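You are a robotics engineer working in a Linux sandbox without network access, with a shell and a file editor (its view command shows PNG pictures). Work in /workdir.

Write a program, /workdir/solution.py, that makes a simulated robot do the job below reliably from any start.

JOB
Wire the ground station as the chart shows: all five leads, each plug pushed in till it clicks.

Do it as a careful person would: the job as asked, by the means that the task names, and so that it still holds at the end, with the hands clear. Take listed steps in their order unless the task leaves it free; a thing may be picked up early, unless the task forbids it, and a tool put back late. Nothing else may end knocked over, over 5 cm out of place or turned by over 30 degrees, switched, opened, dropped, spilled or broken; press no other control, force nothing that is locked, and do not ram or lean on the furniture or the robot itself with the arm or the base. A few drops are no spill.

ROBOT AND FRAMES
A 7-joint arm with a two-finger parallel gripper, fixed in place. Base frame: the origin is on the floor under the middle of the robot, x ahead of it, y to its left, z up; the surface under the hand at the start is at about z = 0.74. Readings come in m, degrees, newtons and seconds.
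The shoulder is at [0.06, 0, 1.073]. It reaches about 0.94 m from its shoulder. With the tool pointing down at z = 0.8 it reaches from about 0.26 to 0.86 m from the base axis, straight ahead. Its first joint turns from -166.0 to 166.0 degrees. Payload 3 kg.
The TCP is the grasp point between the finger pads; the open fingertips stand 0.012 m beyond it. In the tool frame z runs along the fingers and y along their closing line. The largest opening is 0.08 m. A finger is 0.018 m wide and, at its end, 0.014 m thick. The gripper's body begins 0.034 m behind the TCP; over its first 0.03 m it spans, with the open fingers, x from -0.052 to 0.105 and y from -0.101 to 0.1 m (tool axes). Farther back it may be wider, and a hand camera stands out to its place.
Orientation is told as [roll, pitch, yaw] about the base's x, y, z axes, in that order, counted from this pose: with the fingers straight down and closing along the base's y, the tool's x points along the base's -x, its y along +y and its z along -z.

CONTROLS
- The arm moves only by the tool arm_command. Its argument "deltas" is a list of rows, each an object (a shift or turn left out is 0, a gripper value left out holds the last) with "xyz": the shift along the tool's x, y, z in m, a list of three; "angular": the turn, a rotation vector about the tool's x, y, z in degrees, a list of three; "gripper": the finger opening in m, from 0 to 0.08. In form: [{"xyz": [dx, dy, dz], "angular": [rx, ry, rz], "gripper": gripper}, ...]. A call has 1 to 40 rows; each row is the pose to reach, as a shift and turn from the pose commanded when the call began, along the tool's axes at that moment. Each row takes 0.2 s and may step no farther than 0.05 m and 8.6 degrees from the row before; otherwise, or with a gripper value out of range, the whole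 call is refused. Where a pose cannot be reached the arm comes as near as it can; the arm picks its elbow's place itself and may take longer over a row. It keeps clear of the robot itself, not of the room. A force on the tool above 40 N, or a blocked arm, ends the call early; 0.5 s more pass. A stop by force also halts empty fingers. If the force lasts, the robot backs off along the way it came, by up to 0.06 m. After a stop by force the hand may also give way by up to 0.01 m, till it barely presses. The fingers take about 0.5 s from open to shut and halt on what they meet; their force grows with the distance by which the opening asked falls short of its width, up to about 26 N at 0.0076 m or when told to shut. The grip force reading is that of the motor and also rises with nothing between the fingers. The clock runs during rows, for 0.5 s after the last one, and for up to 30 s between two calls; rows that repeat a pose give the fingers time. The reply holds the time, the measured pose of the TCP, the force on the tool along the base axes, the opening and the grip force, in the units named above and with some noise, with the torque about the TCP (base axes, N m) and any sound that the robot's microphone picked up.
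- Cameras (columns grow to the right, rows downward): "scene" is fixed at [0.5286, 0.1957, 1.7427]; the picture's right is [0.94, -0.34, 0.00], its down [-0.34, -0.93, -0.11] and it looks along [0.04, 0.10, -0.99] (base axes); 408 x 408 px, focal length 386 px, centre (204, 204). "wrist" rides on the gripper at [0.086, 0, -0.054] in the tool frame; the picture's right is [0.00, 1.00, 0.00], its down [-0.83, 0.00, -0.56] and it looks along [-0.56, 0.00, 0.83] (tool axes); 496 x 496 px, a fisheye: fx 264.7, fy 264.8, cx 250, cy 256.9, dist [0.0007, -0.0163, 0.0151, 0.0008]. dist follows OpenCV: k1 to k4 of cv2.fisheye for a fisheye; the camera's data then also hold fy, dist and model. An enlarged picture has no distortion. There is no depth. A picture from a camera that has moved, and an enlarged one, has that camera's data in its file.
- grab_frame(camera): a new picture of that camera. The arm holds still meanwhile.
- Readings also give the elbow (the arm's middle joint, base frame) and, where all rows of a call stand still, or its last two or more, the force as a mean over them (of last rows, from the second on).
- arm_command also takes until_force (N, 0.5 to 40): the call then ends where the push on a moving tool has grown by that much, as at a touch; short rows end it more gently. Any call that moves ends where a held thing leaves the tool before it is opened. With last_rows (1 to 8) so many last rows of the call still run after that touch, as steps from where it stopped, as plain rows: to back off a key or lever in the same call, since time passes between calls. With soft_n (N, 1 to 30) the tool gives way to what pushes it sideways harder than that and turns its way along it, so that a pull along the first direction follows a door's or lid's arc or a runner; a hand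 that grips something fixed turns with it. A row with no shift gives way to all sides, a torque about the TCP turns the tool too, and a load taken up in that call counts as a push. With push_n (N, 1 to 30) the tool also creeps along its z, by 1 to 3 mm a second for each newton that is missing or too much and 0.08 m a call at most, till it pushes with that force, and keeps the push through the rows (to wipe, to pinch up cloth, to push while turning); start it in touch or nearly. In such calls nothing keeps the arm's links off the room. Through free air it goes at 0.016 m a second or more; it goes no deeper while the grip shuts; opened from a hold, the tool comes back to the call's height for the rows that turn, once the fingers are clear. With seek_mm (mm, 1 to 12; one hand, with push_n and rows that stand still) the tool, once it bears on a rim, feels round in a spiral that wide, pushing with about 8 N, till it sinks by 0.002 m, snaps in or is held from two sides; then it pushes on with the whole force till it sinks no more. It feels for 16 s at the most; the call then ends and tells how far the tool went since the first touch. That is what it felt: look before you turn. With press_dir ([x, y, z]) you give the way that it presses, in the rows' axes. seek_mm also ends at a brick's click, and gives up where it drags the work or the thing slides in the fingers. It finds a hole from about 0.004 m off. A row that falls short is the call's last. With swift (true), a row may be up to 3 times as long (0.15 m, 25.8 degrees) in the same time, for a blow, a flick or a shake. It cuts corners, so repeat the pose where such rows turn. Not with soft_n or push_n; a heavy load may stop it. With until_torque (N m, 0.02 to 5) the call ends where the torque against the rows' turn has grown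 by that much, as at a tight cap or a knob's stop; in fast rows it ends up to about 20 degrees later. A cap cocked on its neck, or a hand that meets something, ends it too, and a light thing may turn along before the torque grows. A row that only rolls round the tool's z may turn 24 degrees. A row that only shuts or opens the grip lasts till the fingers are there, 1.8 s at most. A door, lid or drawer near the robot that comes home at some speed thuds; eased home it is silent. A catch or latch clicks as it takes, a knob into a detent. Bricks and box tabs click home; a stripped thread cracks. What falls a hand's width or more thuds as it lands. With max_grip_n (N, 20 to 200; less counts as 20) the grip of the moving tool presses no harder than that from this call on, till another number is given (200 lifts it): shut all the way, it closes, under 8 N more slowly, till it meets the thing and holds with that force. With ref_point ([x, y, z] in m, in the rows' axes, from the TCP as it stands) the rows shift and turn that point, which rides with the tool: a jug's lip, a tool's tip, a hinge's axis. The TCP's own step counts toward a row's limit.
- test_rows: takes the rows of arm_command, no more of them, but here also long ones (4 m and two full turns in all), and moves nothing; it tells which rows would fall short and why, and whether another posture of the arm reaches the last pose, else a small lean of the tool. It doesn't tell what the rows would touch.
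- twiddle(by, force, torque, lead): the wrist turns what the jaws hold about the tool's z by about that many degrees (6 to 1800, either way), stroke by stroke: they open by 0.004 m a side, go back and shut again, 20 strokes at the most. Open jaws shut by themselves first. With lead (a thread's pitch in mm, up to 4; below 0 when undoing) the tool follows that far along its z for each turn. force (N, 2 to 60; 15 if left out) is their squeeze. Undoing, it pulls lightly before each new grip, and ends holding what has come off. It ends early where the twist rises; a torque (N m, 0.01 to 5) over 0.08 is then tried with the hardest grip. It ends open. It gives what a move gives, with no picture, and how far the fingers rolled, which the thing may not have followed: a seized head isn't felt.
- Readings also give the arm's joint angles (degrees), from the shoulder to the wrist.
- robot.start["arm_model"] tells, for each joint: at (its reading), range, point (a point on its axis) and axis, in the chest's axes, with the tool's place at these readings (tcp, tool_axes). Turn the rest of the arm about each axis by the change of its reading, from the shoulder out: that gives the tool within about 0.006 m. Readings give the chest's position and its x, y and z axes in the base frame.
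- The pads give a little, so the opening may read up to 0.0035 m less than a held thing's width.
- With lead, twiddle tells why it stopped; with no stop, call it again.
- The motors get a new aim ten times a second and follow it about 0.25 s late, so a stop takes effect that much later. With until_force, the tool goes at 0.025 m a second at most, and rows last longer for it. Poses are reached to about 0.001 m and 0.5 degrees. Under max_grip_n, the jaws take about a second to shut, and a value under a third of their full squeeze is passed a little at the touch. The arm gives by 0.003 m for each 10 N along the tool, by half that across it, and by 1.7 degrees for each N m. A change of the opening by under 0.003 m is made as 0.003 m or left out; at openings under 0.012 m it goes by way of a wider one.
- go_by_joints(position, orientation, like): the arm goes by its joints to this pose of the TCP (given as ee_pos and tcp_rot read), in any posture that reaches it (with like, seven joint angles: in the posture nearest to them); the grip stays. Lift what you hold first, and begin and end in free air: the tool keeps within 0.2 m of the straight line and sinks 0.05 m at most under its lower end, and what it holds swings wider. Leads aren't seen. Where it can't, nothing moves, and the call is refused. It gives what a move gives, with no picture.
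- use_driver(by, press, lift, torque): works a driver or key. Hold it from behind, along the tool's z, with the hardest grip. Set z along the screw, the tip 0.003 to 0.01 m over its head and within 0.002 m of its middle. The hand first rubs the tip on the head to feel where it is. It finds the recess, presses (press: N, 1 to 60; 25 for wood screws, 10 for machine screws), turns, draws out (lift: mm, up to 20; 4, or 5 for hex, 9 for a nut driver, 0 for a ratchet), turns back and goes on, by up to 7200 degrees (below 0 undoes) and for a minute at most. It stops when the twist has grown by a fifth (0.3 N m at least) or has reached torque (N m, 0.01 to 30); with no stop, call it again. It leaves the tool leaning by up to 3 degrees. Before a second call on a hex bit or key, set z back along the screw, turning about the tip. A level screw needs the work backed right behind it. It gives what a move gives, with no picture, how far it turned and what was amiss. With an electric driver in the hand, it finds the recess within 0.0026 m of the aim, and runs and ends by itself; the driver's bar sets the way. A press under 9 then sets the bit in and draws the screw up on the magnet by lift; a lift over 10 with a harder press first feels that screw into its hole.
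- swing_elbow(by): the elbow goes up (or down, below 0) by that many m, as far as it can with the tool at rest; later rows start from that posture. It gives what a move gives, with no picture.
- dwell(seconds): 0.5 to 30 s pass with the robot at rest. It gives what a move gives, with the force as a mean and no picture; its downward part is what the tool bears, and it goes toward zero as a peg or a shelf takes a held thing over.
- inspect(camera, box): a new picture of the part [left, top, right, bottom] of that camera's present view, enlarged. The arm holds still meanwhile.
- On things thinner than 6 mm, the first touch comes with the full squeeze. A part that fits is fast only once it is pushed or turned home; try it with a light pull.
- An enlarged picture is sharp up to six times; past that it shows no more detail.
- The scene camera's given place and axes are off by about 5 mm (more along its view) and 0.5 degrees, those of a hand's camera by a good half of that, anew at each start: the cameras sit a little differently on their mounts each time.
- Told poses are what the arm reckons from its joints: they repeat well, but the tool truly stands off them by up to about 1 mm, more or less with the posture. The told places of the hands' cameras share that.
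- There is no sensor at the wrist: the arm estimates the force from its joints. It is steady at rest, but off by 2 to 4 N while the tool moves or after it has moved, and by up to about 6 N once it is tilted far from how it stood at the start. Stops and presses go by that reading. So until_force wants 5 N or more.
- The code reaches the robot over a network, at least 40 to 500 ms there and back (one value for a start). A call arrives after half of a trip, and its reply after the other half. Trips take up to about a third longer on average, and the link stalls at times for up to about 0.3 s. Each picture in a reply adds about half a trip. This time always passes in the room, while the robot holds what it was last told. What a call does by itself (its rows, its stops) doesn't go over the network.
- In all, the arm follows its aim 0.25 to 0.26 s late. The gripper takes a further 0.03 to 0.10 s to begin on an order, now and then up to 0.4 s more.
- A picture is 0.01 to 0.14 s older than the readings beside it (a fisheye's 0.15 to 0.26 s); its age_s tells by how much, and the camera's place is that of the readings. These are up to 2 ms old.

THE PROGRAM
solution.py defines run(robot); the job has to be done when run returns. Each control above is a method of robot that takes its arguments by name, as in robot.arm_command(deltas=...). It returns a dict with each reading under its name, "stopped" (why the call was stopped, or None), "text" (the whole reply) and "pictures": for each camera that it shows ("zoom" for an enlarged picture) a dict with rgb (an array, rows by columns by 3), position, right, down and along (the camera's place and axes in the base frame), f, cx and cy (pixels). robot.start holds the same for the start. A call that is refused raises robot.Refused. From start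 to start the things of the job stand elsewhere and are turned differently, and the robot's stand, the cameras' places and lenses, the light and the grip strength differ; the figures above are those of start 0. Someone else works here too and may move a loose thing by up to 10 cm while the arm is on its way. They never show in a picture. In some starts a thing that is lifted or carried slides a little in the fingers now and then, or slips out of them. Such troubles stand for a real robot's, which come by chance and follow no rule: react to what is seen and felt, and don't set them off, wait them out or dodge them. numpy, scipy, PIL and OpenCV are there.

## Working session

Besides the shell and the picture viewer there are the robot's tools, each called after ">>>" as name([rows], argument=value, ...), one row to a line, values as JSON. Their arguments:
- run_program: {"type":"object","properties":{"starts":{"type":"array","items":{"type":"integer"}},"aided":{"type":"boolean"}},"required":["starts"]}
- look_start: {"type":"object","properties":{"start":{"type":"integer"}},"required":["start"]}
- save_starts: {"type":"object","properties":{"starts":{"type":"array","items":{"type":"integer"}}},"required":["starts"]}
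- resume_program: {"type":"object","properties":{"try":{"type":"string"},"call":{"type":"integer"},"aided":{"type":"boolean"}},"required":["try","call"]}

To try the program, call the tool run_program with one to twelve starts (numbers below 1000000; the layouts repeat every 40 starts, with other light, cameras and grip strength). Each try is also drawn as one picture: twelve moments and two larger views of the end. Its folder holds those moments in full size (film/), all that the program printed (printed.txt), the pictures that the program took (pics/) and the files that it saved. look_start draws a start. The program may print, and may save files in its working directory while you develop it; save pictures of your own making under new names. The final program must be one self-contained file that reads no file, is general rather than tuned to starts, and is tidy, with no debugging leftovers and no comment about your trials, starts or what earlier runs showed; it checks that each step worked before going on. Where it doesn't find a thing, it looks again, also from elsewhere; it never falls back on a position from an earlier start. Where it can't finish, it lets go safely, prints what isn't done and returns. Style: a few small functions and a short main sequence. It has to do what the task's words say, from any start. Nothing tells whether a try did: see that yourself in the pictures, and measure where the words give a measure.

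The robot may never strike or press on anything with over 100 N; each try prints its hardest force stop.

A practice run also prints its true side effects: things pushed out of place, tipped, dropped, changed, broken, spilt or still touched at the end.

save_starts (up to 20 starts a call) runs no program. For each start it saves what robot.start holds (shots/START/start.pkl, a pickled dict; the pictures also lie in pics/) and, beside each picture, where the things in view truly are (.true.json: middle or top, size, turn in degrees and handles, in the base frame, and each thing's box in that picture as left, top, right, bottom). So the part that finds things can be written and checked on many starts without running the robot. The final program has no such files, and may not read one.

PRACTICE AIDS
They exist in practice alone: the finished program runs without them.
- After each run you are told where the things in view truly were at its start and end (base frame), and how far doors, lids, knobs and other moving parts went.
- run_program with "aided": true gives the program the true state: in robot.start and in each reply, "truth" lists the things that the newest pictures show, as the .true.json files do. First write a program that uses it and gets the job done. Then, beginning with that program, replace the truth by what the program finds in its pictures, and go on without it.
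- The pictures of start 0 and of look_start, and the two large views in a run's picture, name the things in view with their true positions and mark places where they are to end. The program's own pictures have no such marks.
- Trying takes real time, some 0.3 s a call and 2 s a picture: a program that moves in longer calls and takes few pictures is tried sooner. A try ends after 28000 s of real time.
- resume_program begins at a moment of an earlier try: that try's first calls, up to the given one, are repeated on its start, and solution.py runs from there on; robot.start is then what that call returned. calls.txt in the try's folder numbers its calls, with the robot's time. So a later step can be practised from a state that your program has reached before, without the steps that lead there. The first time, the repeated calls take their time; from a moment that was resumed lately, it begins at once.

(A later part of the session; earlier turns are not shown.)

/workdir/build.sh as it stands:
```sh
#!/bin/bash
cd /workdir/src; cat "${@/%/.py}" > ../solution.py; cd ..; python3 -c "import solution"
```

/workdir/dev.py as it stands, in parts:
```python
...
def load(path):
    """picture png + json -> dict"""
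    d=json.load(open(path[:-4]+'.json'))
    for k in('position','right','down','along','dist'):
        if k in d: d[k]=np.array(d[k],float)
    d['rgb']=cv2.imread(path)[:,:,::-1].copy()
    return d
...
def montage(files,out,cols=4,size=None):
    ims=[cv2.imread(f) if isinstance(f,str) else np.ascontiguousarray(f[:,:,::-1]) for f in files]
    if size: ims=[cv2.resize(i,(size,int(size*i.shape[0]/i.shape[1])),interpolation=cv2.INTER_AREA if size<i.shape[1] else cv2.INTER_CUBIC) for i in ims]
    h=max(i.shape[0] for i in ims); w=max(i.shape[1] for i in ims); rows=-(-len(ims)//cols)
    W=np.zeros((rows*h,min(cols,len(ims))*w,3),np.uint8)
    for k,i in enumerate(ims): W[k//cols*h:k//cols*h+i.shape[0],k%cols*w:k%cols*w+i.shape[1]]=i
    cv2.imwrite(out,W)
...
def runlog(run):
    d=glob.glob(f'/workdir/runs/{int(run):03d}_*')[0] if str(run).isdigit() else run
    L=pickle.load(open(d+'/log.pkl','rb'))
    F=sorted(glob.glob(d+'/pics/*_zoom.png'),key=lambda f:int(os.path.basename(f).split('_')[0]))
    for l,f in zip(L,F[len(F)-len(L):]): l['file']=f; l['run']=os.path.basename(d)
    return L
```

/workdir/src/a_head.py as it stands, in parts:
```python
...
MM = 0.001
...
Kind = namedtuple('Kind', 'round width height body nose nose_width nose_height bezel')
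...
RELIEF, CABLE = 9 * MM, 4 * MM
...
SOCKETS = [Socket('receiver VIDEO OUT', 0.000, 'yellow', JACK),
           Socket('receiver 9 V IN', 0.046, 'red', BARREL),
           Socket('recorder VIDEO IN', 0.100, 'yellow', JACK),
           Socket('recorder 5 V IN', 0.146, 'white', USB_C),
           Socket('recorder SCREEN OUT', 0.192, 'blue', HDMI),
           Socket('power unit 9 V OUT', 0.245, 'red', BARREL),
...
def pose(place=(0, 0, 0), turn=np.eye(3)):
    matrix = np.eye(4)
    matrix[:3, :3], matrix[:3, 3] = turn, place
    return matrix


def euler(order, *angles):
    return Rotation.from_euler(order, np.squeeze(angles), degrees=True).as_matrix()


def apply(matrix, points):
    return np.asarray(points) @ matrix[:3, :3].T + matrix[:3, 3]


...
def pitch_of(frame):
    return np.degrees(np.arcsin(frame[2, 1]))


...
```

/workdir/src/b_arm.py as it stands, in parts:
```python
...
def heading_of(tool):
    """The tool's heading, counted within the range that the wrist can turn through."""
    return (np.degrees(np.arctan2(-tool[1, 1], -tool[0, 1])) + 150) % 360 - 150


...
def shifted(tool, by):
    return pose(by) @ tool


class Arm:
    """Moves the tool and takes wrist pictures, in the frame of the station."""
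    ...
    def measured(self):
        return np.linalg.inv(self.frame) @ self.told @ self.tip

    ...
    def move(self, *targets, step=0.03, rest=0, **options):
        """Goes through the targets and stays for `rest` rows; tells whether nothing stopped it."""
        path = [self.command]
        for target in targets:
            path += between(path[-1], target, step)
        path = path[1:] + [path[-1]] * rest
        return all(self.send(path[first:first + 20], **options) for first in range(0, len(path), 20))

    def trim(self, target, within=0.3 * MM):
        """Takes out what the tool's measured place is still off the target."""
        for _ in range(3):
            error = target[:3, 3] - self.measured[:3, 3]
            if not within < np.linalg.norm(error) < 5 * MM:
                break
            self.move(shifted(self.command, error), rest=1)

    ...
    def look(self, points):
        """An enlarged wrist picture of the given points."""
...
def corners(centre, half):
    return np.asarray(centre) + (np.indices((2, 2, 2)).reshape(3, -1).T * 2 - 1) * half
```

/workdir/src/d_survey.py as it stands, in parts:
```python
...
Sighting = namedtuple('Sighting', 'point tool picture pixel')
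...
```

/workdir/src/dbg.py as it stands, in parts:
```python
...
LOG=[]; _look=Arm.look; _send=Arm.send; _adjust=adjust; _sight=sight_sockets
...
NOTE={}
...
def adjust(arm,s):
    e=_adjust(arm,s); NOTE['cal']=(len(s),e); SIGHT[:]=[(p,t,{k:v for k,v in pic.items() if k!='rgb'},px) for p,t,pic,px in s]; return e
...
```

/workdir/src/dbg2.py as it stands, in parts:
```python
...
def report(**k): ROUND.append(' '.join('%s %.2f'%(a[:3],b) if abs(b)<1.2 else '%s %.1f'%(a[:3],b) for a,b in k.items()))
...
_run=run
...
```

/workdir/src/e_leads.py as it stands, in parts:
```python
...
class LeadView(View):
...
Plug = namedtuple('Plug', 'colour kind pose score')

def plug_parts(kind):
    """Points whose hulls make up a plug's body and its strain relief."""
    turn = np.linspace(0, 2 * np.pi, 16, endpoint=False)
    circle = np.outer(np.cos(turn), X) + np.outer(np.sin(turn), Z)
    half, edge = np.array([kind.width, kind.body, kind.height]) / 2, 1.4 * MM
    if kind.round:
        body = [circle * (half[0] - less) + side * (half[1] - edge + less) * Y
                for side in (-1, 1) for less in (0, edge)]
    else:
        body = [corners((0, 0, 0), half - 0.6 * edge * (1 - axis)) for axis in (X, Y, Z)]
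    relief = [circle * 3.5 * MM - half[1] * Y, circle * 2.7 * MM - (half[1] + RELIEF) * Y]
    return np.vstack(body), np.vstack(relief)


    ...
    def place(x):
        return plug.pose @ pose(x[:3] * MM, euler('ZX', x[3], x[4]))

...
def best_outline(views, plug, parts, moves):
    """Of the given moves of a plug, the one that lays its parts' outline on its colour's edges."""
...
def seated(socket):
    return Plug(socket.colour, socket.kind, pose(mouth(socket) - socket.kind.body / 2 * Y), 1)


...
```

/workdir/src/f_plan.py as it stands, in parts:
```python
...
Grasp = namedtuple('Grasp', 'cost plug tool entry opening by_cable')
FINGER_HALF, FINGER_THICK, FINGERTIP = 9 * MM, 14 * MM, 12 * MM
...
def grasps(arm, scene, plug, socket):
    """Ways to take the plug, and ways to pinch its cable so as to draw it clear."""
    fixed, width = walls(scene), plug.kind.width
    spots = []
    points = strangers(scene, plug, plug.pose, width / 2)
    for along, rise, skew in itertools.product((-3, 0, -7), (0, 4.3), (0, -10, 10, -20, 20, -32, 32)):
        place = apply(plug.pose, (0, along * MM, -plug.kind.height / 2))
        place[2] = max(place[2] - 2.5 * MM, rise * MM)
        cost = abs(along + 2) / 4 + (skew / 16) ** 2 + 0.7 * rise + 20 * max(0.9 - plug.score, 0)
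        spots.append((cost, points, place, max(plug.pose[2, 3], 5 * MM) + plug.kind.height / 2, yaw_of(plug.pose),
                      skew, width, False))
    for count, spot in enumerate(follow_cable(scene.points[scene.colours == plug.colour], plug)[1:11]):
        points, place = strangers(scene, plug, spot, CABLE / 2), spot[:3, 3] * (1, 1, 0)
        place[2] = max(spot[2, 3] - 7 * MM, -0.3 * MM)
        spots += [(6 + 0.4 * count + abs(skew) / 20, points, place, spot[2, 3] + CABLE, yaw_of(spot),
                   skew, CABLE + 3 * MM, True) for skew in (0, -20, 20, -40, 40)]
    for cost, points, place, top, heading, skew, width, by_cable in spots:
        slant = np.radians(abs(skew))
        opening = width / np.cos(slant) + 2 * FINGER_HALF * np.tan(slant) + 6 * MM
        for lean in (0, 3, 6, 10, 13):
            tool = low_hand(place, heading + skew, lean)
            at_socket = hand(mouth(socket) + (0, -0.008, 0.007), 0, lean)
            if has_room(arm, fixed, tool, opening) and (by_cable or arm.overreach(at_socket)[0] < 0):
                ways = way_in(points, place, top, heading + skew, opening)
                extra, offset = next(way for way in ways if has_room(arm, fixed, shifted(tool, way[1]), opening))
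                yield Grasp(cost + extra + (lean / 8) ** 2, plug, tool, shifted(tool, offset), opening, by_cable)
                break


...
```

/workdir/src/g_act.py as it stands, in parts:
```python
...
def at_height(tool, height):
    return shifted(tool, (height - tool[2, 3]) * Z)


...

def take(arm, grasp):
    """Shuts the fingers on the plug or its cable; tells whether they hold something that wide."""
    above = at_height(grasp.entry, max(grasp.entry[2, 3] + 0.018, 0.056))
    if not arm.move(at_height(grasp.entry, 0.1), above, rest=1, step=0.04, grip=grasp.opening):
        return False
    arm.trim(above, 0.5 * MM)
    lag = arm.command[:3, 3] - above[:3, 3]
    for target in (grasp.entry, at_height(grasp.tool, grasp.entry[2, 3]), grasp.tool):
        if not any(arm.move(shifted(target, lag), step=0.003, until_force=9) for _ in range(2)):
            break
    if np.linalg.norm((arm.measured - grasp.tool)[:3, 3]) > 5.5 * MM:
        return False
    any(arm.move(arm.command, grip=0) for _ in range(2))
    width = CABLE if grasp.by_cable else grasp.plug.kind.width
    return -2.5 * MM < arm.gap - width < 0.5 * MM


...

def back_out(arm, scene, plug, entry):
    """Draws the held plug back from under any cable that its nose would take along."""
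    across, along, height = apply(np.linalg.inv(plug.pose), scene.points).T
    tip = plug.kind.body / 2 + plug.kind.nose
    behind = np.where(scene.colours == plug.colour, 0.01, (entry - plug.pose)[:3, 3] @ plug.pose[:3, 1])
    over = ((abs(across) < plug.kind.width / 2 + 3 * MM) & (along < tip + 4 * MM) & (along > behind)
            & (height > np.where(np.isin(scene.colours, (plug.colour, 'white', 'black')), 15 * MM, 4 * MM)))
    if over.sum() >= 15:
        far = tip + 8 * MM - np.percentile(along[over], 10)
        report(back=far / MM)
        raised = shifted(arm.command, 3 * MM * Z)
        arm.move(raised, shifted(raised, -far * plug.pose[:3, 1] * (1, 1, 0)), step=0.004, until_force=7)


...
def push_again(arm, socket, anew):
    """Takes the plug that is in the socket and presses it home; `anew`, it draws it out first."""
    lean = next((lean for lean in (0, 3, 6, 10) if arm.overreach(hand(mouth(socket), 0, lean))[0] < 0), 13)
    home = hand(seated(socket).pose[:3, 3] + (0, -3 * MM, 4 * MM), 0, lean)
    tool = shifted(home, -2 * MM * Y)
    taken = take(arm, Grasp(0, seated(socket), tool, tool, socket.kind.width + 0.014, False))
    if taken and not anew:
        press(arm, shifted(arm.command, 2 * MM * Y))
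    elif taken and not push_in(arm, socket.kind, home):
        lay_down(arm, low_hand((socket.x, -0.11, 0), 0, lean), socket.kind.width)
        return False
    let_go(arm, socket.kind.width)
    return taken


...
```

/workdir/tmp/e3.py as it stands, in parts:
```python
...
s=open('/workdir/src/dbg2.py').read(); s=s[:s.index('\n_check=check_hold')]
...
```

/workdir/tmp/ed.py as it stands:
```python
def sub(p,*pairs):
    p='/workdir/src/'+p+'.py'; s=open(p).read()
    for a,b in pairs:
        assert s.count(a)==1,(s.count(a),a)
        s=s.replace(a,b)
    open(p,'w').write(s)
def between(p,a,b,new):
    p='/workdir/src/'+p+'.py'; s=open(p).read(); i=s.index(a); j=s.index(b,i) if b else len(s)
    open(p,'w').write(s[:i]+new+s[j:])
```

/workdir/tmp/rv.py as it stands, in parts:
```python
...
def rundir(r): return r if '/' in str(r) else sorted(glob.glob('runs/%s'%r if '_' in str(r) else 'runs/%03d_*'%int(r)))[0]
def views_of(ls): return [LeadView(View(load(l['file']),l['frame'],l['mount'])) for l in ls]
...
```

View /workdir/tmp/m.png

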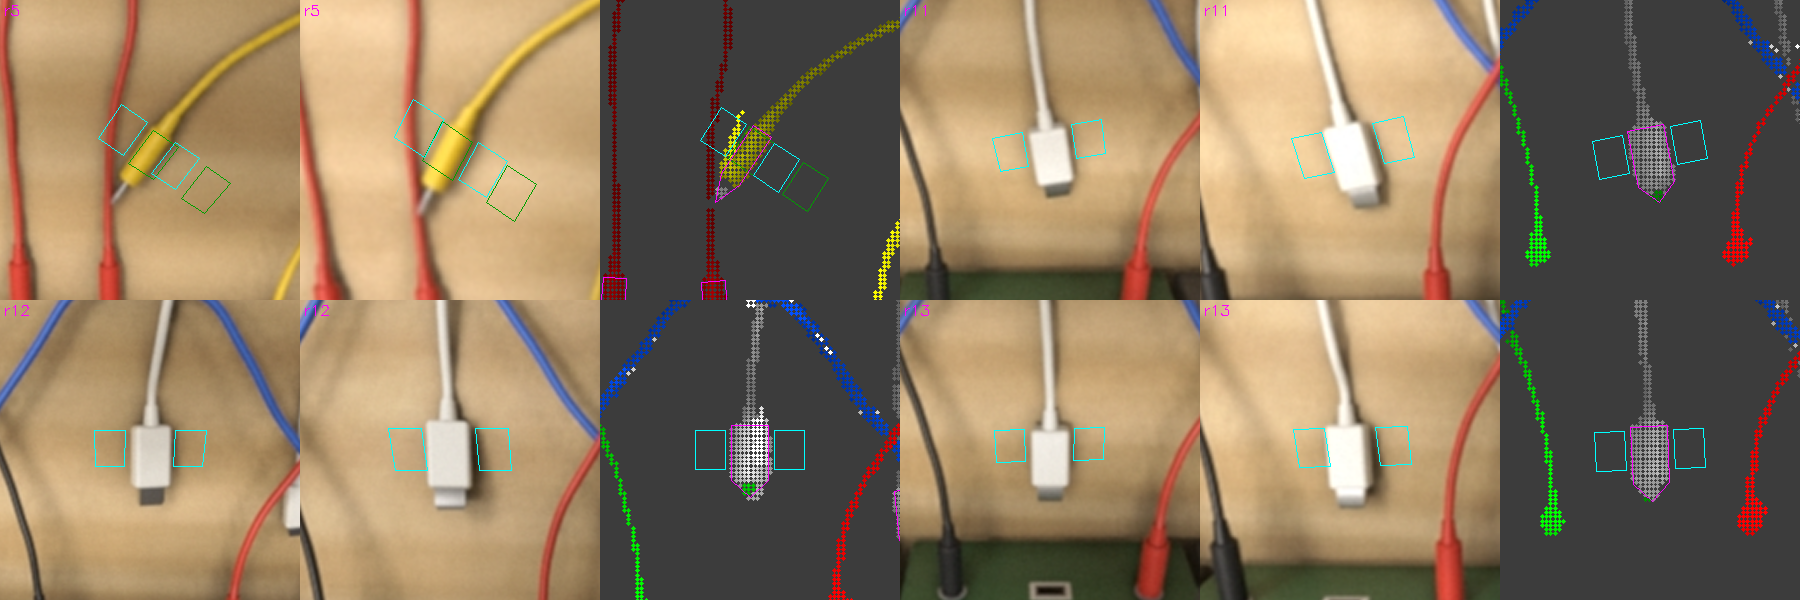

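```bash
cd /workdir && cat > tmp/e7.py <<'EOF'
from ed import *
sub('e_leads',('''def plug_parts(kind):''','''def propped(plug):
    """Whether its cable holds the plug up off the table."""
    return abs(pitch_of(plug.pose)) > 8 or plug.pose[2, 3] > 0.011


def plug_parts(kind):'''))
sub('f_plan',('''        place = apply(plug.pose, (0, along * MM, -plug.kind.height / 2))
        place[2] = max(place[2] - 2.5 * MM, rise * MM)
''','''        place = apply(plug.pose, along * MM * Y) * (1, 1, 0) + rise * MM * Z
'''))
between('g_act','def take(arm, grasp):','def back_out','''def reach_for(arm, grasp):
    """Brings the open fingers round the plug or its cable; tells whether they got there."""
    above = at_height(grasp.entry, max(grasp.entry[2, 3] + 0.018, 0.056))
    if not arm.move(at_height(grasp.entry, 0.1), above, rest=1, step=0.04, grip=grasp.opening):
        return False
    arm.trim(above, 0.5 * MM)
    lag = arm.command[:3, 3] - above[:3, 3]
    for target in (grasp.entry, at_height(grasp.tool, grasp.entry[2, 3]), grasp.tool):
        if not any(arm.move(shifted(target, lag), step=0.003, until_force=9) for _ in range(2)):
            break
    return np.linalg.norm((arm.measured - grasp.tool)[:3, 3]) < 5.5 * MM


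def shut_on(arm, width):
    """Shuts the fingers; tells whether they hold something that wide."""
    any(arm.move(arm.command, grip=0) for _ in range(2))
    return -2.5 * MM < arm.gap - width < 0.5 * MM


def flatten(arm, plug):
    """Holds a propped plug lightly and presses it flat on the table."""
    low = arm.command
    arm.move(at_height(low, max(plug.pose[2, 3] + FINGERTIP - 2.5 * MM, low[2, 3])))
    arm.move(arm.command, grip=plug.kind.width - 1.5 * MM)
    arm.move(at_height(low, FINGERTIP - 5 * MM), step=0.002, until_force=16)
    report(flat=arm.measured[2, 3] / MM, gap=(arm.gap - plug.kind.width) / MM, f=arm.reading['wrist_force'][2])
    arm.move(at_height(arm.command, arm.measured[2, 3]))


def take(arm, grasp):
    """Takes hold of a loose plug or its cable; tells whether that worked."""
    if not reach_for(arm, grasp):
        return False
    if propped(grasp.plug) and not grasp.by_cable:
        flatten(arm, grasp.plug)
    return shut_on(arm, CABLE if grasp.by_cable else grasp.plug.kind.width)


def lying_in_hand(arm, plug):
    """The plug as the shut fingers have lined it up: level, and on the table or on a cable."""
    tool, resting = arm.measured, plug.kind.height / 2
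    turn = euler('z', heading_of(tool))
    along = (plug.pose - tool)[:3, 3] @ turn[:, 1]
    height = plug.pose[2, 3] if plug.pose[2, 3] > resting + 3 * MM and not propped(plug) else resting
    return plug._replace(pose=at_height(pose(tool[:3, 3] + along * turn[:, 1], turn), height))


''')
sub('g_act',('''    taken = take(arm, Grasp(0, seated(socket), tool, tool, socket.kind.width + 0.014, False))
''','''    taken = (reach_for(arm, Grasp(0, seated(socket), tool, tool, socket.kind.width + 0.014, False))
             and shut_on(arm, socket.kind.width))
'''))
EOF
cd tmp && python3 e7.py && cd .. && cat > tmp/mkres.py <<'EOF'
# usage: mkres.py RUN NROUNDS -> src/res.py, a harness that goes on from a resumed moment
from rv import *
d=rundir(sys.argv[1]); L=runlog(d); S=[Sighting(*s) for s in pickle.load(open(d+'/sight.pkl','rb'))]
class A:
    frame=L[-1]['frame']
    def calibrate(s,f,m,t): s.frame,s.mount,s.tip=f,m,t
a=A(); adjust(a,S)
open('src/res.py','w').write('''

def find_station(arm):
    arm.calibrate(np.array(%r),np.array(%r),np.array(%r)); NOTE['cal']=(0,0)
    arm.move(at_height(arm.command,0.15)); return True
ROUNDS=%d
_home=still_home
def still_home(scene,clicked,renewed,heard):
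    if NOTE['round']==0:
        clicked=[s for s in SOCKETS if scene.outs[s]<np.inf]; heard+=['snap']*len(clicked)
    return _home(scene,clicked,renewed,heard)
'''%(a.frame.tolist(),a.mount.tolist(),a.tip.tolist(),int(sys.argv[2])))
EOF
./py tmp/mkres.py 025_start64 2 && ./build.sh a_head b_arm c_station d_survey e_leads f_plan g_act dbg dbg2 verbose res && sed -n 476,492p runs/025_start64/calls.txt
```

```text
476 726.6 s arm_command
477 730.1 s arm_command
478 731.3 s arm_command
479 732.9 s arm_command
480 735.2 s arm_command
481 735.3 s inspect
482 736.7 s arm_command
483 736.8 s inspect
484 738.4 s arm_command
485 738.5 s inspect
486 739.9 s arm_command
487 740.0 s inspect
488 741.6 s arm_command
489 741.7 s inspect
490 743.3 s arm_command
491 743.3 s inspect
492 753.9 s arm_command
```

>>> resume_program(try="025_start64", call=480)

```text
start 64: the program crashed; ended at 735 s after 0 calls; force stops 1, the hardest at 40 N; side effects: none; picture: runs/026_start64/film.png
truly, at the start (base frame, m): yellow lead middle [0.405, 0.476, 0.742]; yellow lead plug middle [0.454, 0.563, 0.745], turned -43.0 degrees; yellow lead plug middle [0.489, 0.53, 0.745], turned -43.0 degrees; red lead middle [0.399, 0.381, 0.742]; red lead plug middle [0.485, 0.461, 0.745], turned -59.0 degrees; red lead plug middle [0.51, 0.42, 0.745], turned -59.0 degrees; white lead middle [0.51, 0.3, 0.742]; white lead plug middle [0.553, 0.392, 0.744], turned -38.0 degrees; white lead plug middle [0.59, 0.362, 0.744], turned -38.0 degrees; blue lead middle [0.605, 0.24, 0.742]; blue lead plug middle [0.663, 0.337, 0.745], turned -47.0 degrees; blue lead plug middle [0.704, 0.309, 0.745], turned -42.0 degrees; black lead middle [0.574, 0.185, 0.744]; black lead plug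 middle [0.632, 0.264, 0.745], turned -48.0 degrees; black lead plug middle [0.66, 0.23, 0.745], turned -50.0 degrees
truly, at the end (base frame, m): yellow lead middle [0.453, 0.48, 0.765]; yellow lead plug middle [0.485, 0.582, 0.776], turned -45.0 degrees; yellow lead plug middle [0.556, 0.511, 0.776], turned -45.0 degrees; red lead middle [0.549, 0.386, 0.763]; red lead plug middle [0.514, 0.543, 0.776], turned -41.0 degrees; red lead plug middle [0.655, 0.405, 0.776], turned -45.0 degrees; white lead middle [0.495, 0.413, 0.753]; white lead plug middle [0.587, 0.477, 0.775], turned -46.0 degrees; white lead plug middle [0.573, 0.398, 0.754], turned -62.0 degrees; blue lead middle [0.606, 0.239, 0.742]; blue lead plug middle [0.666, 0.334, 0.745], turned -47.0 degrees; blue lead plug middle [0.704, 0.309, 0.745], turned -42.0 degrees; black lead middle [0.574, 0.186, 0.744]; black lead plug middle [0.632, 0.264, 0.746], turned -48.0 degrees; black lead plug middle [0.66, 0.231, 0.746], turned -50.0 degrees; wiring chart middle [0.826, 0.573, 0.888], turned -53.0 degrees
Traceback (most recent call last):
  File "solution.py", line 1182, in run
    try: _run(robot)
         ~~~~^^^^^^^
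  File "solution.py", line 1101, in run
    arm = Arm(robot)
  File "solution.py", line 146, in __init__
    self.lens = robot.start['pictures']['wrist']
                ~~~~~~~~~~~~~~~~~~~~~~~^^^^^^^^^
KeyError: 'wrist'

During handling of the above exception, another exception occurred:

Traceback (most recent call last):
  File "solution.py", line 1185, in run
    print('rounds',len(LINES),'cal %d %.2f'%(NOTE['cal'][0],NOTE['cal'][1]*1e3),'outs',np.round(np.array(SCENES[-1]['outs'])*1e3,1).tolist() if SCENES else '','real',round(time.time()-t0))
                                             ~~~~^^^^^^^
KeyError: 'cal'
```

```bash
cd /workdir && python3 - <<'EOF'
s=open('tmp/mkres.py').read()
s=s.replace("ROUNDS=%d\n","ROUNDS=%d\n_run0=_run\ndef _run(robot):\n    robot.dwell(seconds=0.5); robot.start=robot.grab_frame(camera='wrist'); _run0(robot)\n")
open('tmp/mkres.py','w').write(s)
EOF
./py tmp/mkres.py 025_start64 2 && ./build.sh a_head b_arm c_station d_survey e_leads f_plan g_act dbg dbg2 verbose res
```

```text
(no output)
```

>>> resume_program(try="025_start64", call=480)

```text
start 64: the program crashed; ended at 736 s after 2 calls; force stops 0; side effects: none; picture: runs/027_start64/film.png
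truly, at the start (base frame, m): yellow lead middle [0.405, 0.476, 0.742]; yellow lead plug middle [0.454, 0.563, 0.745], turned -43.0 degrees; yellow lead plug middle [0.489, 0.53, 0.745], turned -43.0 degrees; red lead middle [0.399, 0.381, 0.742]; red lead plug middle [0.485, 0.461, 0.745], turned -59.0 degrees; red lead plug middle [0.51, 0.42, 0.745], turned -59.0 degrees; white lead middle [0.51, 0.3, 0.742]; white lead plug middle [0.553, 0.392, 0.744], turned -38.0 degrees; white lead plug middle [0.59, 0.362, 0.744], turned -38.0 degrees; blue lead middle [0.605, 0.24, 0.742]; blue lead plug middle [0.663, 0.337, 0.745], turned -47.0 degrees; blue lead plug middle [0.704, 0.309, 0.745], turned -42.0 degrees; black lead middle [0.574, 0.185, 0.744]; black lead plug middle [0.632, 0.264, 0.745], turned -48.0 degrees; black lead plug middle [0.66, 0.23, 0.745], turned -50.0 degrees
truly, at the end (base frame, m): yellow lead middle [0.453, 0.48, 0.765]; yellow lead plug middle [0.485, 0.582, 0.776], turned -45.0 degrees; yellow lead plug middle [0.556, 0.511, 0.776], turned -45.0 degrees; red lead middle [0.549, 0.386, 0.763]; red lead plug middle [0.514, 0.543, 0.776], turned -41.0 degrees; red lead plug middle [0.655, 0.405, 0.776], turned -45.0 degrees; white lead middle [0.495, 0.413, 0.753]; white lead plug middle [0.587, 0.477, 0.775], turned -46.0 degrees; white lead plug middle [0.573, 0.398, 0.754], turned -62.0 degrees; blue lead middle [0.606, 0.239, 0.742]; blue lead plug middle [0.666, 0.334, 0.745], turned -47.0 degrees; blue lead plug middle [0.704, 0.309, 0.745], turned -42.0 degrees; black lead middle [0.574, 0.186, 0.744]; black lead plug middle [0.632, 0.264, 0.746], turned -48.0 degrees; black lead plug middle [0.66, 0.231, 0.746], turned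 -50.0 degrees; wiring chart middle [0.826, 0.573, 0.888], turned -53.0 degrees
Traceback (most recent call last):
  File "solution.py", line 1182, in run
    try: _run(robot)
         ~~~~^^^^^^^
  File "solution.py", line 1199, in _run
    robot.dwell(seconds=0.5); robot.start=robot.grab_frame(camera='wrist'); _run0(robot)
                                                                            ~~~~~^^^^^^^
  File "solution.py", line 1101, in run
    arm = Arm(robot)
  File "solution.py", line 145, in __init__
    self.command = self.measured
                   ^^^^^^^^^^^^^
  File "solution.py", line 157, in measured
    return np.linalg.inv(self.frame) @ self.told @ self.tip
                                       ^^^^^^^^^
  File "solution.py", line 152, in told
    turn = euler('xyz', self.reading['tcp_rot']) @ np.diag([-1.0, 1.0, -1.0])
                        ~~~~~~~~~~~~^^^^^^^^^^^
KeyError: 'tcp_rot'

During handling of the above exception, another exception occurred:

Traceback (most recent call last):
  File "solution.py", line 1185, in run
    print('rounds',len(LINES),'cal %d %.2f'%(NOTE['cal'][0],NOTE['cal'][1]*1e3),'outs',np.round(np.array(SCENES[-1]['outs'])*1e3,1).tolist() if SCENES else '','real',round(time.time()-t0))
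                                             ~~~~^^^^^^^
KeyError: 'cal'
```

```bash
cd /workdir && python3 - <<'EOF'
s=open('tmp/mkres.py').read()
s=s.replace("robot.dwell(seconds=0.5); robot.start=robot.grab_frame(camera='wrist');","robot.start=dict(robot.dwell(seconds=0.5),pictures=robot.grab_frame(camera='wrist')['pictures']);")
open('tmp/mkres.py','w').write(s)
EOF
./py tmp/mkres.py 025_start64 2 && ./build.sh a_head b_arm c_station d_survey e_leads f_plan g_act dbg dbg2 verbose res
```

```text
(no output)
```

>>> resume_program(try="025_start64", call=480)

```text
start 64: the program ran to its end; ended at 818 s after 61 calls; force stops 0; side effects: none; picture: runs/028_start64/film.png
truly, at the start (base frame, m): yellow lead middle [0.405, 0.476, 0.742]; yellow lead plug middle [0.454, 0.563, 0.745], turned -43.0 degrees; yellow lead plug middle [0.489, 0.53, 0.745], turned -43.0 degrees; red lead middle [0.399, 0.381, 0.742]; red lead plug middle [0.485, 0.461, 0.745], turned -59.0 degrees; red lead plug middle [0.51, 0.42, 0.745], turned -59.0 degrees; white lead middle [0.51, 0.3, 0.742]; white lead plug middle [0.553, 0.392, 0.744], turned -38.0 degrees; white lead plug middle [0.59, 0.362, 0.744], turned -38.0 degrees; blue lead middle [0.605, 0.24, 0.742]; blue lead plug middle [0.663, 0.337, 0.745], turned -47.0 degrees; blue lead plug middle [0.704, 0.309, 0.745], turned -42.0 degrees; black lead middle [0.574, 0.185, 0.744]; black lead plug middle [0.632, 0.264, 0.745], turned -48.0 degrees; black lead plug middle [0.66, 0.23, 0.745], turned -50.0 degrees
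truly, at the end (base frame, m): yellow lead middle [0.453, 0.48, 0.765]; yellow lead plug middle [0.485, 0.582, 0.776], turned -45.0 degrees; yellow lead plug middle [0.556, 0.511, 0.776], turned -45.0 degrees; red lead middle [0.548, 0.386, 0.765]; red lead plug middle [0.514, 0.543, 0.776], turned -41.0 degrees; red lead plug middle [0.655, 0.405, 0.776], turned -45.0 degrees; white lead middle [0.502, 0.396, 0.753]; white lead plug middle [0.587, 0.477, 0.775], turned -46.0 degrees; white lead plug middle [0.588, 0.37, 0.754], turned -66.0 degrees; blue lead middle [0.606, 0.239, 0.742]; blue lead plug middle [0.666, 0.334, 0.745], turned -47.0 degrees; blue lead plug middle [0.704, 0.309, 0.745], turned -42.0 degrees; black lead middle [0.574, 0.186, 0.744]; black lead plug middle [0.632, 0.264, 0.746], turned -48.0 degrees; black lead plug middle [0.66, 0.231, 0.746], turned -50.0 degrees; lithium cell middle [1.025, 0.014, 0.779], turned 135.0 degrees
r0 n15 6 whi (192,-79,13) h0 s0.84 c3.7 p26 a-6 m10 fla 12.4 gap -1.20 f 2.9 | dz -0.3 F2 gap -8.4 MISS | --
r1 n38 6 whi (198,-73,13) h0 s0.80 c6.0 CABLE p20 a-35 m-32 | dz -0.2 F1 gap -2.0 | park (219,-89) --
Not done: the blue lead is not plugged into recorder SCREEN OUT.
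Not done: the white lead is not plugged into power unit 5 V OUT.
Not done: the black lead is not plugged into power unit 12 V OUT.
Not done: the blue lead is not plugged into monitor SCREEN IN.
Not done: the black lead is not plugged into monitor 12 V IN.
5 of 10 plugs have clicked home.
rounds 2 cal 0 0.00 outs [2.0, 3.5, 1.5, 1.1, inf, 2.0, inf, inf, inf, inf] real 93
```

```bash
cd /workdir && ./py tmp/mkres.py 025_start59 2 && cat > src/probe.py <<'EOF'

def show(arm,tag,colour='white'):
    v=arm.look(apply(arm.measured,corners((0,0,0.008),(0.035,0.025,0.01))))
    T=[t for t in LOG[-1]['truth'] if t['colour']==colour]
    t=min(T,key=lambda t:np.linalg.norm(t['c']-arm.measured[:3,3])) if T else None
    print(tag,'tool',(arm.measured[:3,3]*1e3).round(1),'F',(np.array(arm.reading['wrist_force'])@arm.frame[:3,:3]).round(1),'gap %.1f'%(arm.gap*1e3),arm.heard,t and ((t['c']*1e3).round(1),'rel',((t['c']-arm.measured[:3,3])*1e3).round(1),round(t['heading']),t['tilt']))
_find=find_station
def _run(robot):
    robot.start=dict(robot.dwell(seconds=0.5),pictures=robot.grab_frame(camera='wrist')['pictures'])
    arm=Arm(robot); arm.move,mv=(lambda *a,**k:None),arm.move; _find(arm); arm.move=mv
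    show(arm,'start')
    for i in range(12):
        arm.move(shifted(arm.command,1.5*MM*Y),rest=2); show(arm,'step %d'%i)
        if abs(np.array(arm.reading['wrist_force'])@arm.frame[:3,1])>26: break
EOF
./build.sh a_head b_arm c_station d_survey e_leads f_plan g_act dbg dbg2 verbose res probe
```

```text
(no output)
```

>>> resume_program(try="025_start59", call=420, aided=true)

```text
start 59: the program ran to its end; ended at 662 s after 27 calls; force stops 0; side effects: gs white lead b is still touched; picture: runs/029_start59/film.png
truly, at the start (base frame, m): yellow lead middle [0.191, 0.521, 0.742]; yellow lead plug middle [0.25, 0.601, 0.745], turned -50.0 degrees; yellow lead plug middle [0.281, 0.564, 0.745], turned -50.0 degrees; red lead middle [0.275, 0.515, 0.742]; red lead plug middle [0.341, 0.613, 0.745], turned -46.0 degrees; red lead plug middle [0.375, 0.578, 0.745], turned -46.0 degrees; white lead middle [0.356, 0.445, 0.742]; white lead plug middle [0.421, 0.523, 0.744], turned -53.0 degrees; white lead plug middle [0.45, 0.485, 0.744], turned -53.0 degrees; blue lead middle [0.377, 0.366, 0.742]; blue lead plug middle [0.476, 0.429, 0.745], turned -69.0 degrees; blue lead plug middle [0.492, 0.384, 0.745], turned -69.0 degrees; black lead middle [0.535, 0.236, 0.742]; black lead plug middle [0.556, 0.332, 0.745], turned -26.0 degrees; black lead plug middle [0.599, 0.311, 0.745], turned -26.0 degrees
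truly, at the end (base frame, m): yellow lead middle [0.274, 0.595, 0.763]; yellow lead plug middle [0.309, 0.688, 0.776], turned -45.0 degrees; yellow lead plug middle [0.379, 0.617, 0.776], turned -46.0 degrees; red lead middle [0.334, 0.51, 0.764]; red lead plug middle [0.339, 0.653, 0.776], turned -45.0 degrees; red lead plug middle [0.479, 0.512, 0.775], turned -45.0 degrees; white lead middle [0.418, 0.421, 0.742]; white lead plug middle [0.423, 0.523, 0.744], turned -25.0 degrees; white lead plug middle [0.511, 0.478, 0.762], turned -45.0 degrees; blue lead middle [0.443, 0.404, 0.759]; blue lead plug middle [0.442, 0.549, 0.776], turned -45.0 degrees; blue lead plug middle [0.588, 0.404, 0.776], turned -45.0 degrees; black lead middle [0.521, 0.343, 0.759]; black lead plug middle [0.545, 0.447, 0.776], turned -45.0 degrees; black lead plug middle [0.624, 0.367, 0.776], turned -45.0 degrees; wiring chart middle [0.662, 0.736, 0.888], turned -51.0 degrees
start tool [290.7 -27.2  43.9] F [-0.4  2.   2.4] gap 16.0 [] (array([290.9, -22.4,  27. ]), 'rel', array([  0.2,   4.8, -16.8]), -1, 112)
step 0 tool [290.7 -25.7  43.8] F [0.6 1.1 2.2] gap 16.0 [] (array([290.9, -21. ,  27. ]), 'rel', array([  0.2,   4.7, -16.7]), -1, 112)
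step 1 tool [290.6 -24.1  44.3] F [-0.2  0.6  2.1] gap 16.0 [] (array([290.2, -18.8,  27. ]), 'rel', array([ -0.4,   5.3, -17.2]), -1, 114)
step 2 tool [290.8 -22.9  44.1] F [-0.4 -2.1  2.7] gap 16.0 [] (array([290.9, -18.1,  27. ]), 'rel', array([  0.1,   4.8, -17. ]), -1, 114)
step 3 tool [290.9 -22.7  43.8] F [-0.1 -5.4  3. ] gap 16.0 [] (array([291.6, -17.4,  27.1]), 'rel', array([  0.7,   5.3, -16.7]), 0, 115)
step 4 tool [290.9 -22.6  43.8] F [-0.1 -8.1  2.8] gap 16.0 [] (array([291.6, -17.4,  27.1]), 'rel', array([  0.7,   5.2, -16.7]), 0, 115)
step 5 tool [290.9 -22.2  42.7] F [ -0.9 -12.5   1.9] gap 16.0 [] (array([290.9, -16.7,  25. ]), 'rel', array([ -0. ,   5.5, -17.6]), 0, 120)
step 6 tool [291.1 -21.9  41.8] F [ -0.8 -14.9   1.6] gap 16.0 [] (array([290.9, -16.7,  25. ]), 'rel', array([ -0.2,   5.2, -16.7]), 0, 122)
step 7 tool [291.  -21.3  40.7] F [ -0.8 -16.6   1.5] gap 16.0 [] (array([290.9, -15.3,  23. ]), 'rel', array([ -0.1,   6. , -17.6]), 0, 127)
step 8 tool [291.2 -20.7  39.9] F [ -1.1 -17.    0.5] gap 16.0 [] (array([290.9, -15.3,  22. ]), 'rel', array([ -0.3,   5.4, -17.8]), 0, 130)
   !! short 22 [ 0.0004 -0.0079 -0.0043]
step 9 tool [291.1 -20.2  39.6] F [ -1.1 -18.8   0.6] gap 16.0 [] (array([291.6, -14.6,  22.1]), 'rel', array([  0.4,   5.6, -17.5]), 0, 131)
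step 10 tool [291.1 -18.5  39.7] F [ -0.4 -20.   -0.2] gap 16.0 [] (array([291.6, -14.6,  22.1]), 'rel', array([  0.5,   3.9, -17.6]), 0, 132)
   !! short 26 [ 0.0004 -0.0083 -0.004 ]
step 11 tool [291.1 -17.6  39.9] F [ -0.1 -19.6   0.5] gap 16.0 [] (array([291.6, -14.6,  22.1]), 'rel', array([  0.5,   3. , -17.8]), 0, 132)
rounds 0 cal 0 0.00 outs  real 33
```

```bash
cd /workdir && cat > tmp/t_s.py <<'EOF'
from rv import *
import collections
for d in sorted(glob.glob('runs/02[1-3]*')):
    try: L=runlog(d)
    except Exception as e: print(d,e); continue
    print(d,collections.Counter(l['tag'] for l in L), sum(bool(l['truth']) for l in L))
L=runlog('runs/023_start73')
for l in [l for l in L if l['tag'] not in('scan','survey','sight_fingers')][:6]: print(l['n'],l['tag'],(l['tool'][:3,3]*1e3).round(),list(l['note']))
A=[l for l in runlog('runs/025_start59') if l['n']==414][0]; B=runlog('runs/029_start59')
ims=[cv2.resize(load(l['file'])['rgb'],(400,400)) for l in [A,B[0],B[8]]]
montage(ims,'tmp/m.png',3)
EOF
./py tmp/t_s.py
```

```text
runs/021_start5 Counter({'scan': 102, 'check_hold': 13, 'survey': 9, 'sight_fingers': 2}) 0
runs/021_start77 Counter({'scan': 66, 'check_hold': 10, 'survey': 9, 'sight_fingers': 2}) 0
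runs/022_start41 Counter({'scan': 66, 'check_hold': 10, 'survey': 9, 'sight_fingers': 2}) 0
runs/022_start48 Counter({'scan': 90, 'check_hold': 12, 'survey': 9, 'sight_fingers': 2}) 0
runs/022_start55 Counter({'scan': 66, 'check_hold': 10, 'survey': 9, 'sight_fingers': 2}) 0
runs/022_start70 Counter({'scan': 126, 'check_hold': 14, 'survey': 9, 'sight_fingers': 2}) 0
runs/022_start73 Counter({'scan': 138, 'survey': 9, 'check_hold': 6, 'sight_fingers': 2}) 0
runs/022_start79 Counter({'scan': 138, 'check_hold': 14, 'survey': 9, 'sight_fingers': 2}) 0
runs/023_start42 Counter({'scan': 84, 'check_hold': 24, 'survey': 9, 'sight_fingers': 2}) 119
runs/023_start43 Counter({'scan': 84, 'check_hold': 24, 'survey': 9, 'sight_fingers': 2}) 119
runs/023_start44 Counter({'scan': 72, 'check_hold': 21, 'survey': 9, 'sight_fingers': 2}) 104
runs/023_start48 Counter({'scan': 96, 'check_hold': 22, 'survey': 9, 'sight_fingers': 2}) 129
runs/023_start73 Counter({'scan': 102, 'check_hold': 28, 'survey': 9, 'sight_fingers': 2}) 141
runs/023_start79 Counter({'scan': 78, 'check_hold': 20, 'survey': 9, 'sight_fingers': 2}) 109
46 check_hold [339. -77.  12.] ['cal', 'round', 'plug']
48 check_hold [ 398. -125.   66.] ['cal', 'round', 'plug']
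124 check_hold [293. -75.  12.] ['cal', 'round', 'plug']
126 check_hold [ 192. -125.   65.] ['cal', 'round', 'plug']
151 check_hold [ 426. -142.   13.] ['cal', 'round', 'plug']
153 check_hold [ 449. -126.   66.] ['cal', 'round', 'plug']
```

View /workdir/tmp/m.png

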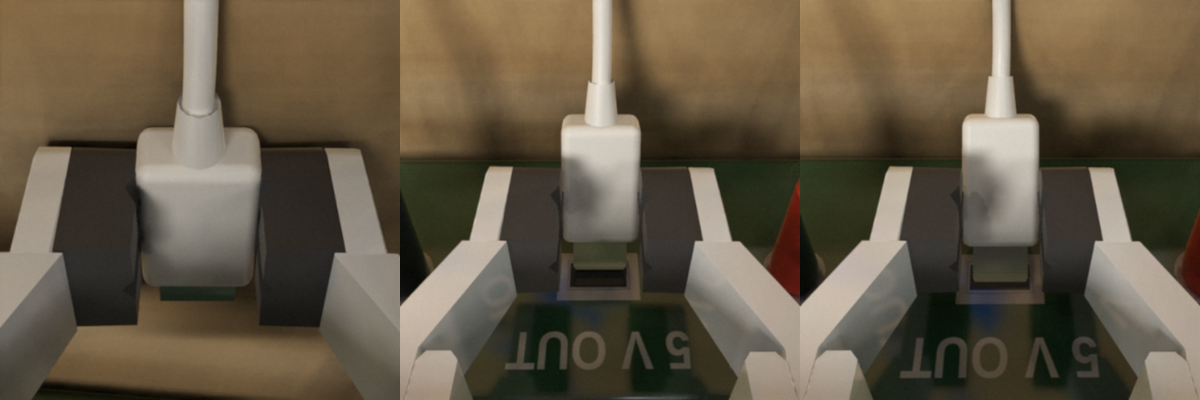

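```bash
cd /workdir && cat > tmp/t_s.py <<'EOF'
from rv import *
def sag(v,plug):
    k=plug.kind; tip=(k.body/2+k.nose)*Y
    moves=[pose(tip,euler('x',t))@pose(-tip) for t in range(-16,47,2)]
    return pitch_of(best_outline([v],plug,plug_parts(k),moves))
rows=[]
for d in sorted(glob.glob('runs/023*')):
    L=[l for l in runlog(d) if l['tag']=='check_hold']; held=None
    for l in L:
        c,k,P=l['note']['plug']; k=Kind(*k)
        if l['tool'][2,3]<0.03: held=np.linalg.inv(l['tool'])@P; first=True
        else: first=False
        plug=Plug(c,k,l['tool']@held,1); v=views_of([l])[0]
        T=[t for t in l['truth'] if t['colour']==c]
        t=min(T,key=lambda t:np.linalg.norm(t['c']-plug.pose[:3,3]))
        e=apply(np.linalg.inv(plug.pose),t['c'])*1e3
        rows.append((d[-2:],l['n'],c,'A' if first else 'B',round(sag(v,plug)),e.round(1).tolist(),t['tilt']))
for r in rows:
    if abs(r[4])>=6 or abs(r[5][2])>2 or abs(r[6]-90)>5: print(r)
import collections
for ab in 'AB': print(ab,sorted(collections.Counter(r[4] for r in rows if r[3]==ab).items()))
A=[l for l in runlog('runs/025_start59') if l['n']==414][0]; B=runlog('runs/029_start59')
c,k,P=A['note']['plug']; held=np.linalg.inv(A['tool'])@P
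print([round(sag(views_of([l])[0],Plug(c,Kind(*k),l['tool']@held,1))) for l in [A]+B])
EOF
./py tmp/t_s.py
```

```text
('42', 47, 'yellow', 'B', -2, [-2.2, 3.9, 1.0], 82)
('42', 86, 'yellow', 'B', -2, [-1.0, 3.5, 2.4], 76)
('42', 119, 'red', 'B', 0, [-1.7, 1.1, 1.0], 82)
('42', 160, 'red', 'B', 0, [-1.5, 1.0, 0.8], 79)
('42', 185, 'red', 'B', 0, [-1.8, 2.9, 0.5], 82)
('42', 244, 'white', 'B', -2, [-1.1, 1.0, 2.0], 83)
('42', 278, 'white', 'B', -4, [-1.2, 1.6, 0.5], 71)
('42', 304, 'white', 'B', -2, [-1.7, 0.4, 1.0], 83)
('42', 334, 'black', 'B', 0, [-1.6, 1.1, 1.2], 79)
('42', 368, 'black', 'B', -4, [-1.1, 2.5, 0.7], 80)
('42', 438, 'blue', 'B', 0, [-1.6, 0.9, 1.1], 76)
('42', 493, 'blue', 'B', -4, [-1.7, 2.8, 0.6], 84)
('43', 47, 'yellow', 'A', 0, [-0.2, 2.1, 2.2], 91)
('43', 49, 'yellow', 'B', 0, [-0.7, 2.5, 1.9], 83)
('43', 83, 'yellow', 'B', -2, [-0.0, 3.1, 1.3], 83)
('43', 124, 'red', 'B', 0, [-0.5, 0.4, 1.6], 82)
('43', 156, 'red', 'A', 8, [-0.2, -0.2, 2.1], 91)
('43', 158, 'red', 'B', 0, [-0.1, -0.4, 2.2], 83)
('43', 233, 'red', 'B', 0, [-0.1, -0.1, 2.3], 83)
('43', 305, 'red', 'B', 0, [0.1, 0.4, 1.0], 84)
('43', 335, 'white', 'A', 22, [-0.7, -1.8, 1.2], 91)
('43', 337, 'white', 'B', -2, [-0.7, -1.4, 1.3], 83)
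('43', 369, 'white', 'A', -8, [-0.4, 1.8, 2.0], 91)
('43', 371, 'white', 'B', -4, [-1.0, 1.6, 1.3], 82)
('43', 400, 'blue', 'B', 0, [0.1, -0.4, 0.6], 82)
('43', 496, 'black', 'A', -8, [-0.2, 0.6, 1.7], 90)
('43', 498, 'black', 'B', -2, [0.2, 0.6, 2.7], 83)
('43', 527, 'black', 'A', 46, [-0.2, 1.9, 1.7], 88)
('43', 529, 'black', 'B', -4, [-0.5, 1.5, 1.2], 81)
('44', 47, 'yellow', 'A', 26, [-0.6, 3.5, 0.7], 90)
('44', 49, 'yellow', 'B', 38, [0.3, 3.7, 1.1], 82)
('44', 78, 'yellow', 'A', 46, [-0.4, 2.9, 0.8], 90)
('44', 80, 'yellow', 'B', -2, [0.1, 2.9, 0.9], 79)
('44', 110, 'red', 'A', -8, [0.1, -0.8, 1.3], 90)
('44', 112, 'red', 'B', -2, [0.2, -0.3, 1.7], 82)
('44', 147, 'red', 'B', -2, [0.2, 0.5, 1.0], 81)
('44', 181, 'white', 'B', 22, [0.3, -1.6, 1.2], 82)
('44', 213, 'white', 'B', -4, [0.1, 0.7, 1.4], 81)
('44', 244, 'blue', 'B', -4, [0.6, -0.4, 1.5], 82)
('44', 277, 'blue', 'B', -2, [0.2, -1.0, 1.0], 82)
('44', 308, 'black', 'A', 46, [-0.1, -0.6, 1.5], 90)
('44', 310, 'black', 'B', 0, [0.3, 0.1, 1.5], 82)
('44', 340, 'black', 'A', 30, [-0.1, -0.0, 0.4], 90)
('44', 364, 'black', 'B', 0, [-0.1, -1.0, 0.5], 81)
('48', 47, 'black', 'A', 0, [0.4, 0.4, 2.3], 89)
('48', 49, 'black', 'B', 2, [-0.3, 0.4, 1.5], 81)
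('48', 79, 'blue', 'A', 0, [0.3, -0.4, 2.3], 90)
('48', 81, 'blue', 'B', -2, [0.3, 0.3, 2.4], 82)
('48', 136, 'black', 'A', 6, [0.5, 1.1, 2.8], 91)
('48', 138, 'black', 'B', 0, [0.1, 1.2, 2.3], 83)
('48', 165, 'black', 'B', 46, [-0.4, 0.1, 2.5], 82)
('48', 221, 'blue', 'A', 0, [-0.5, 0.6, 2.3], 90)
('48', 223, 'blue', 'B', -2, [0.1, 0.3, 2.2], 83)
('48', 253, 'yellow', 'B', 0, [0.1, 2.8, 1.8], 76)
('48', 287, 'yellow', 'B', -2, [0.3, 3.4, 1.8], 76)
('48', 318, 'red', 'A', 0, [0.2, -0.3, 2.3], 90)
('48', 320, 'red', 'B', 0, [0.2, -0.3, 2.3], 82)
('48', 352, 'red', 'A', 4, [0.6, 0.6, 2.3], 90)
('48', 354, 'red', 'B', 0, [0.1, 0.8, 2.7], 79)
('48', 384, 'white', 'A', -2, [0.3, 0.3, 2.3], 91)
('48', 386, 'white', 'B', -2, [-0.4, 0.8, 1.9], 83)
('48', 459, 'white', 'A', -2, [1.2, -1.4, 2.2], 91)
('48', 461, 'white', 'B', -2, [-0.5, -1.1, 2.6], 83)
('73', 126, 'blue', 'B', 20, [0.5, -0.8, -4.8], 96)
('73', 153, 'black', 'B', 2, [0.7, 0.4, 1.1], 83)
('73', 187, 'black', 'B', 2, [1.3, -0.1, 0.5], 82)
('73', 219, 'blue', 'B', 0, [1.3, 0.5, 0.8], 82)
('73', 252, 'blue', 'B', -4, [0.8, 3.1, 1.6], 81)
('73', 285, 'yellow', 'B', -2, [1.5, 4.5, 0.3], 81)
('73', 358, 'yellow', 'A', 30, [1.0, 8.3, 0.1], 90)
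('73', 360, 'yellow', 'B', -8, [1.1, 8.1, 0.5], 82)
('73', 394, 'red', 'B', 2, [1.3, 1.1, 0.2], 82)
('73', 470, 'red', 'B', 2, [0.9, 1.9, 0.1], 83)
('73', 540, 'red', 'B', 2, [1.2, 0.4, 2.1], 83)
('73', 612, 'red', 'B', 2, [1.3, 1.5, 0.5], 76)
('73', 647, 'white', 'B', 2, [1.1, 0.7, 0.2], 84)
('73', 678, 'white', 'A', -10, [1.7, 1.2, 1.5], 87)
('73', 681, 'white', 'B', -2, [1.3, 0.6, 1.2], 83)
('79', 49, 'yellow', 'B', 0, [-0.5, 4.6, 1.7], 84)
('79', 80, 'yellow', 'B', 0, [-1.0, 3.9, 0.8], 70)
('79', 114, 'white', 'B', 0, [-0.3, 0.8, -0.1], 82)
('79', 147, 'white', 'B', 0, [-1.2, 2.0, -0.1], 82)
('79', 178, 'blue', 'B', -2, [-0.0, 1.9, 0.5], 82)
('79', 211, 'blue', 'B', 0, [-0.6, 1.8, 0.3], 82)
('79', 266, 'black', 'A', 46, [-0.2, 1.0, -0.3], 90)
('79', 268, 'black', 'B', 2, [-1.0, 1.5, 0.4], 82)
('79', 301, 'black', 'A', 32, [-0.1, 0.8, 0.2], 81)
('79', 303, 'black', 'B', 12, [-0.8, -0.3, 0.2], 73)
('79', 379, 'red', 'B', 2, [-0.7, 1.5, 0.3], 82)
('79', 411, 'red', 'B', -2, [0.1, 2.3, 1.2], 77)
A [(-10, 1), (-8, 3), (-4, 3), (-2, 18), (0, 22), (2, 6), (4, 6), (6, 1), (8, 1), (22, 1), (26, 1), (30, 2), (32, 1), (46, 4)]
B [(-8, 1), (-4, 8), (-2, 20), (0, 24), (2, 11), (12, 1), (20, 1), (22, 1), (38, 1), (46, 1)]
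[0, 28, 30, 34, 32, 32, 32, 32, 24, 28, 24, 24, 32, 36]
```

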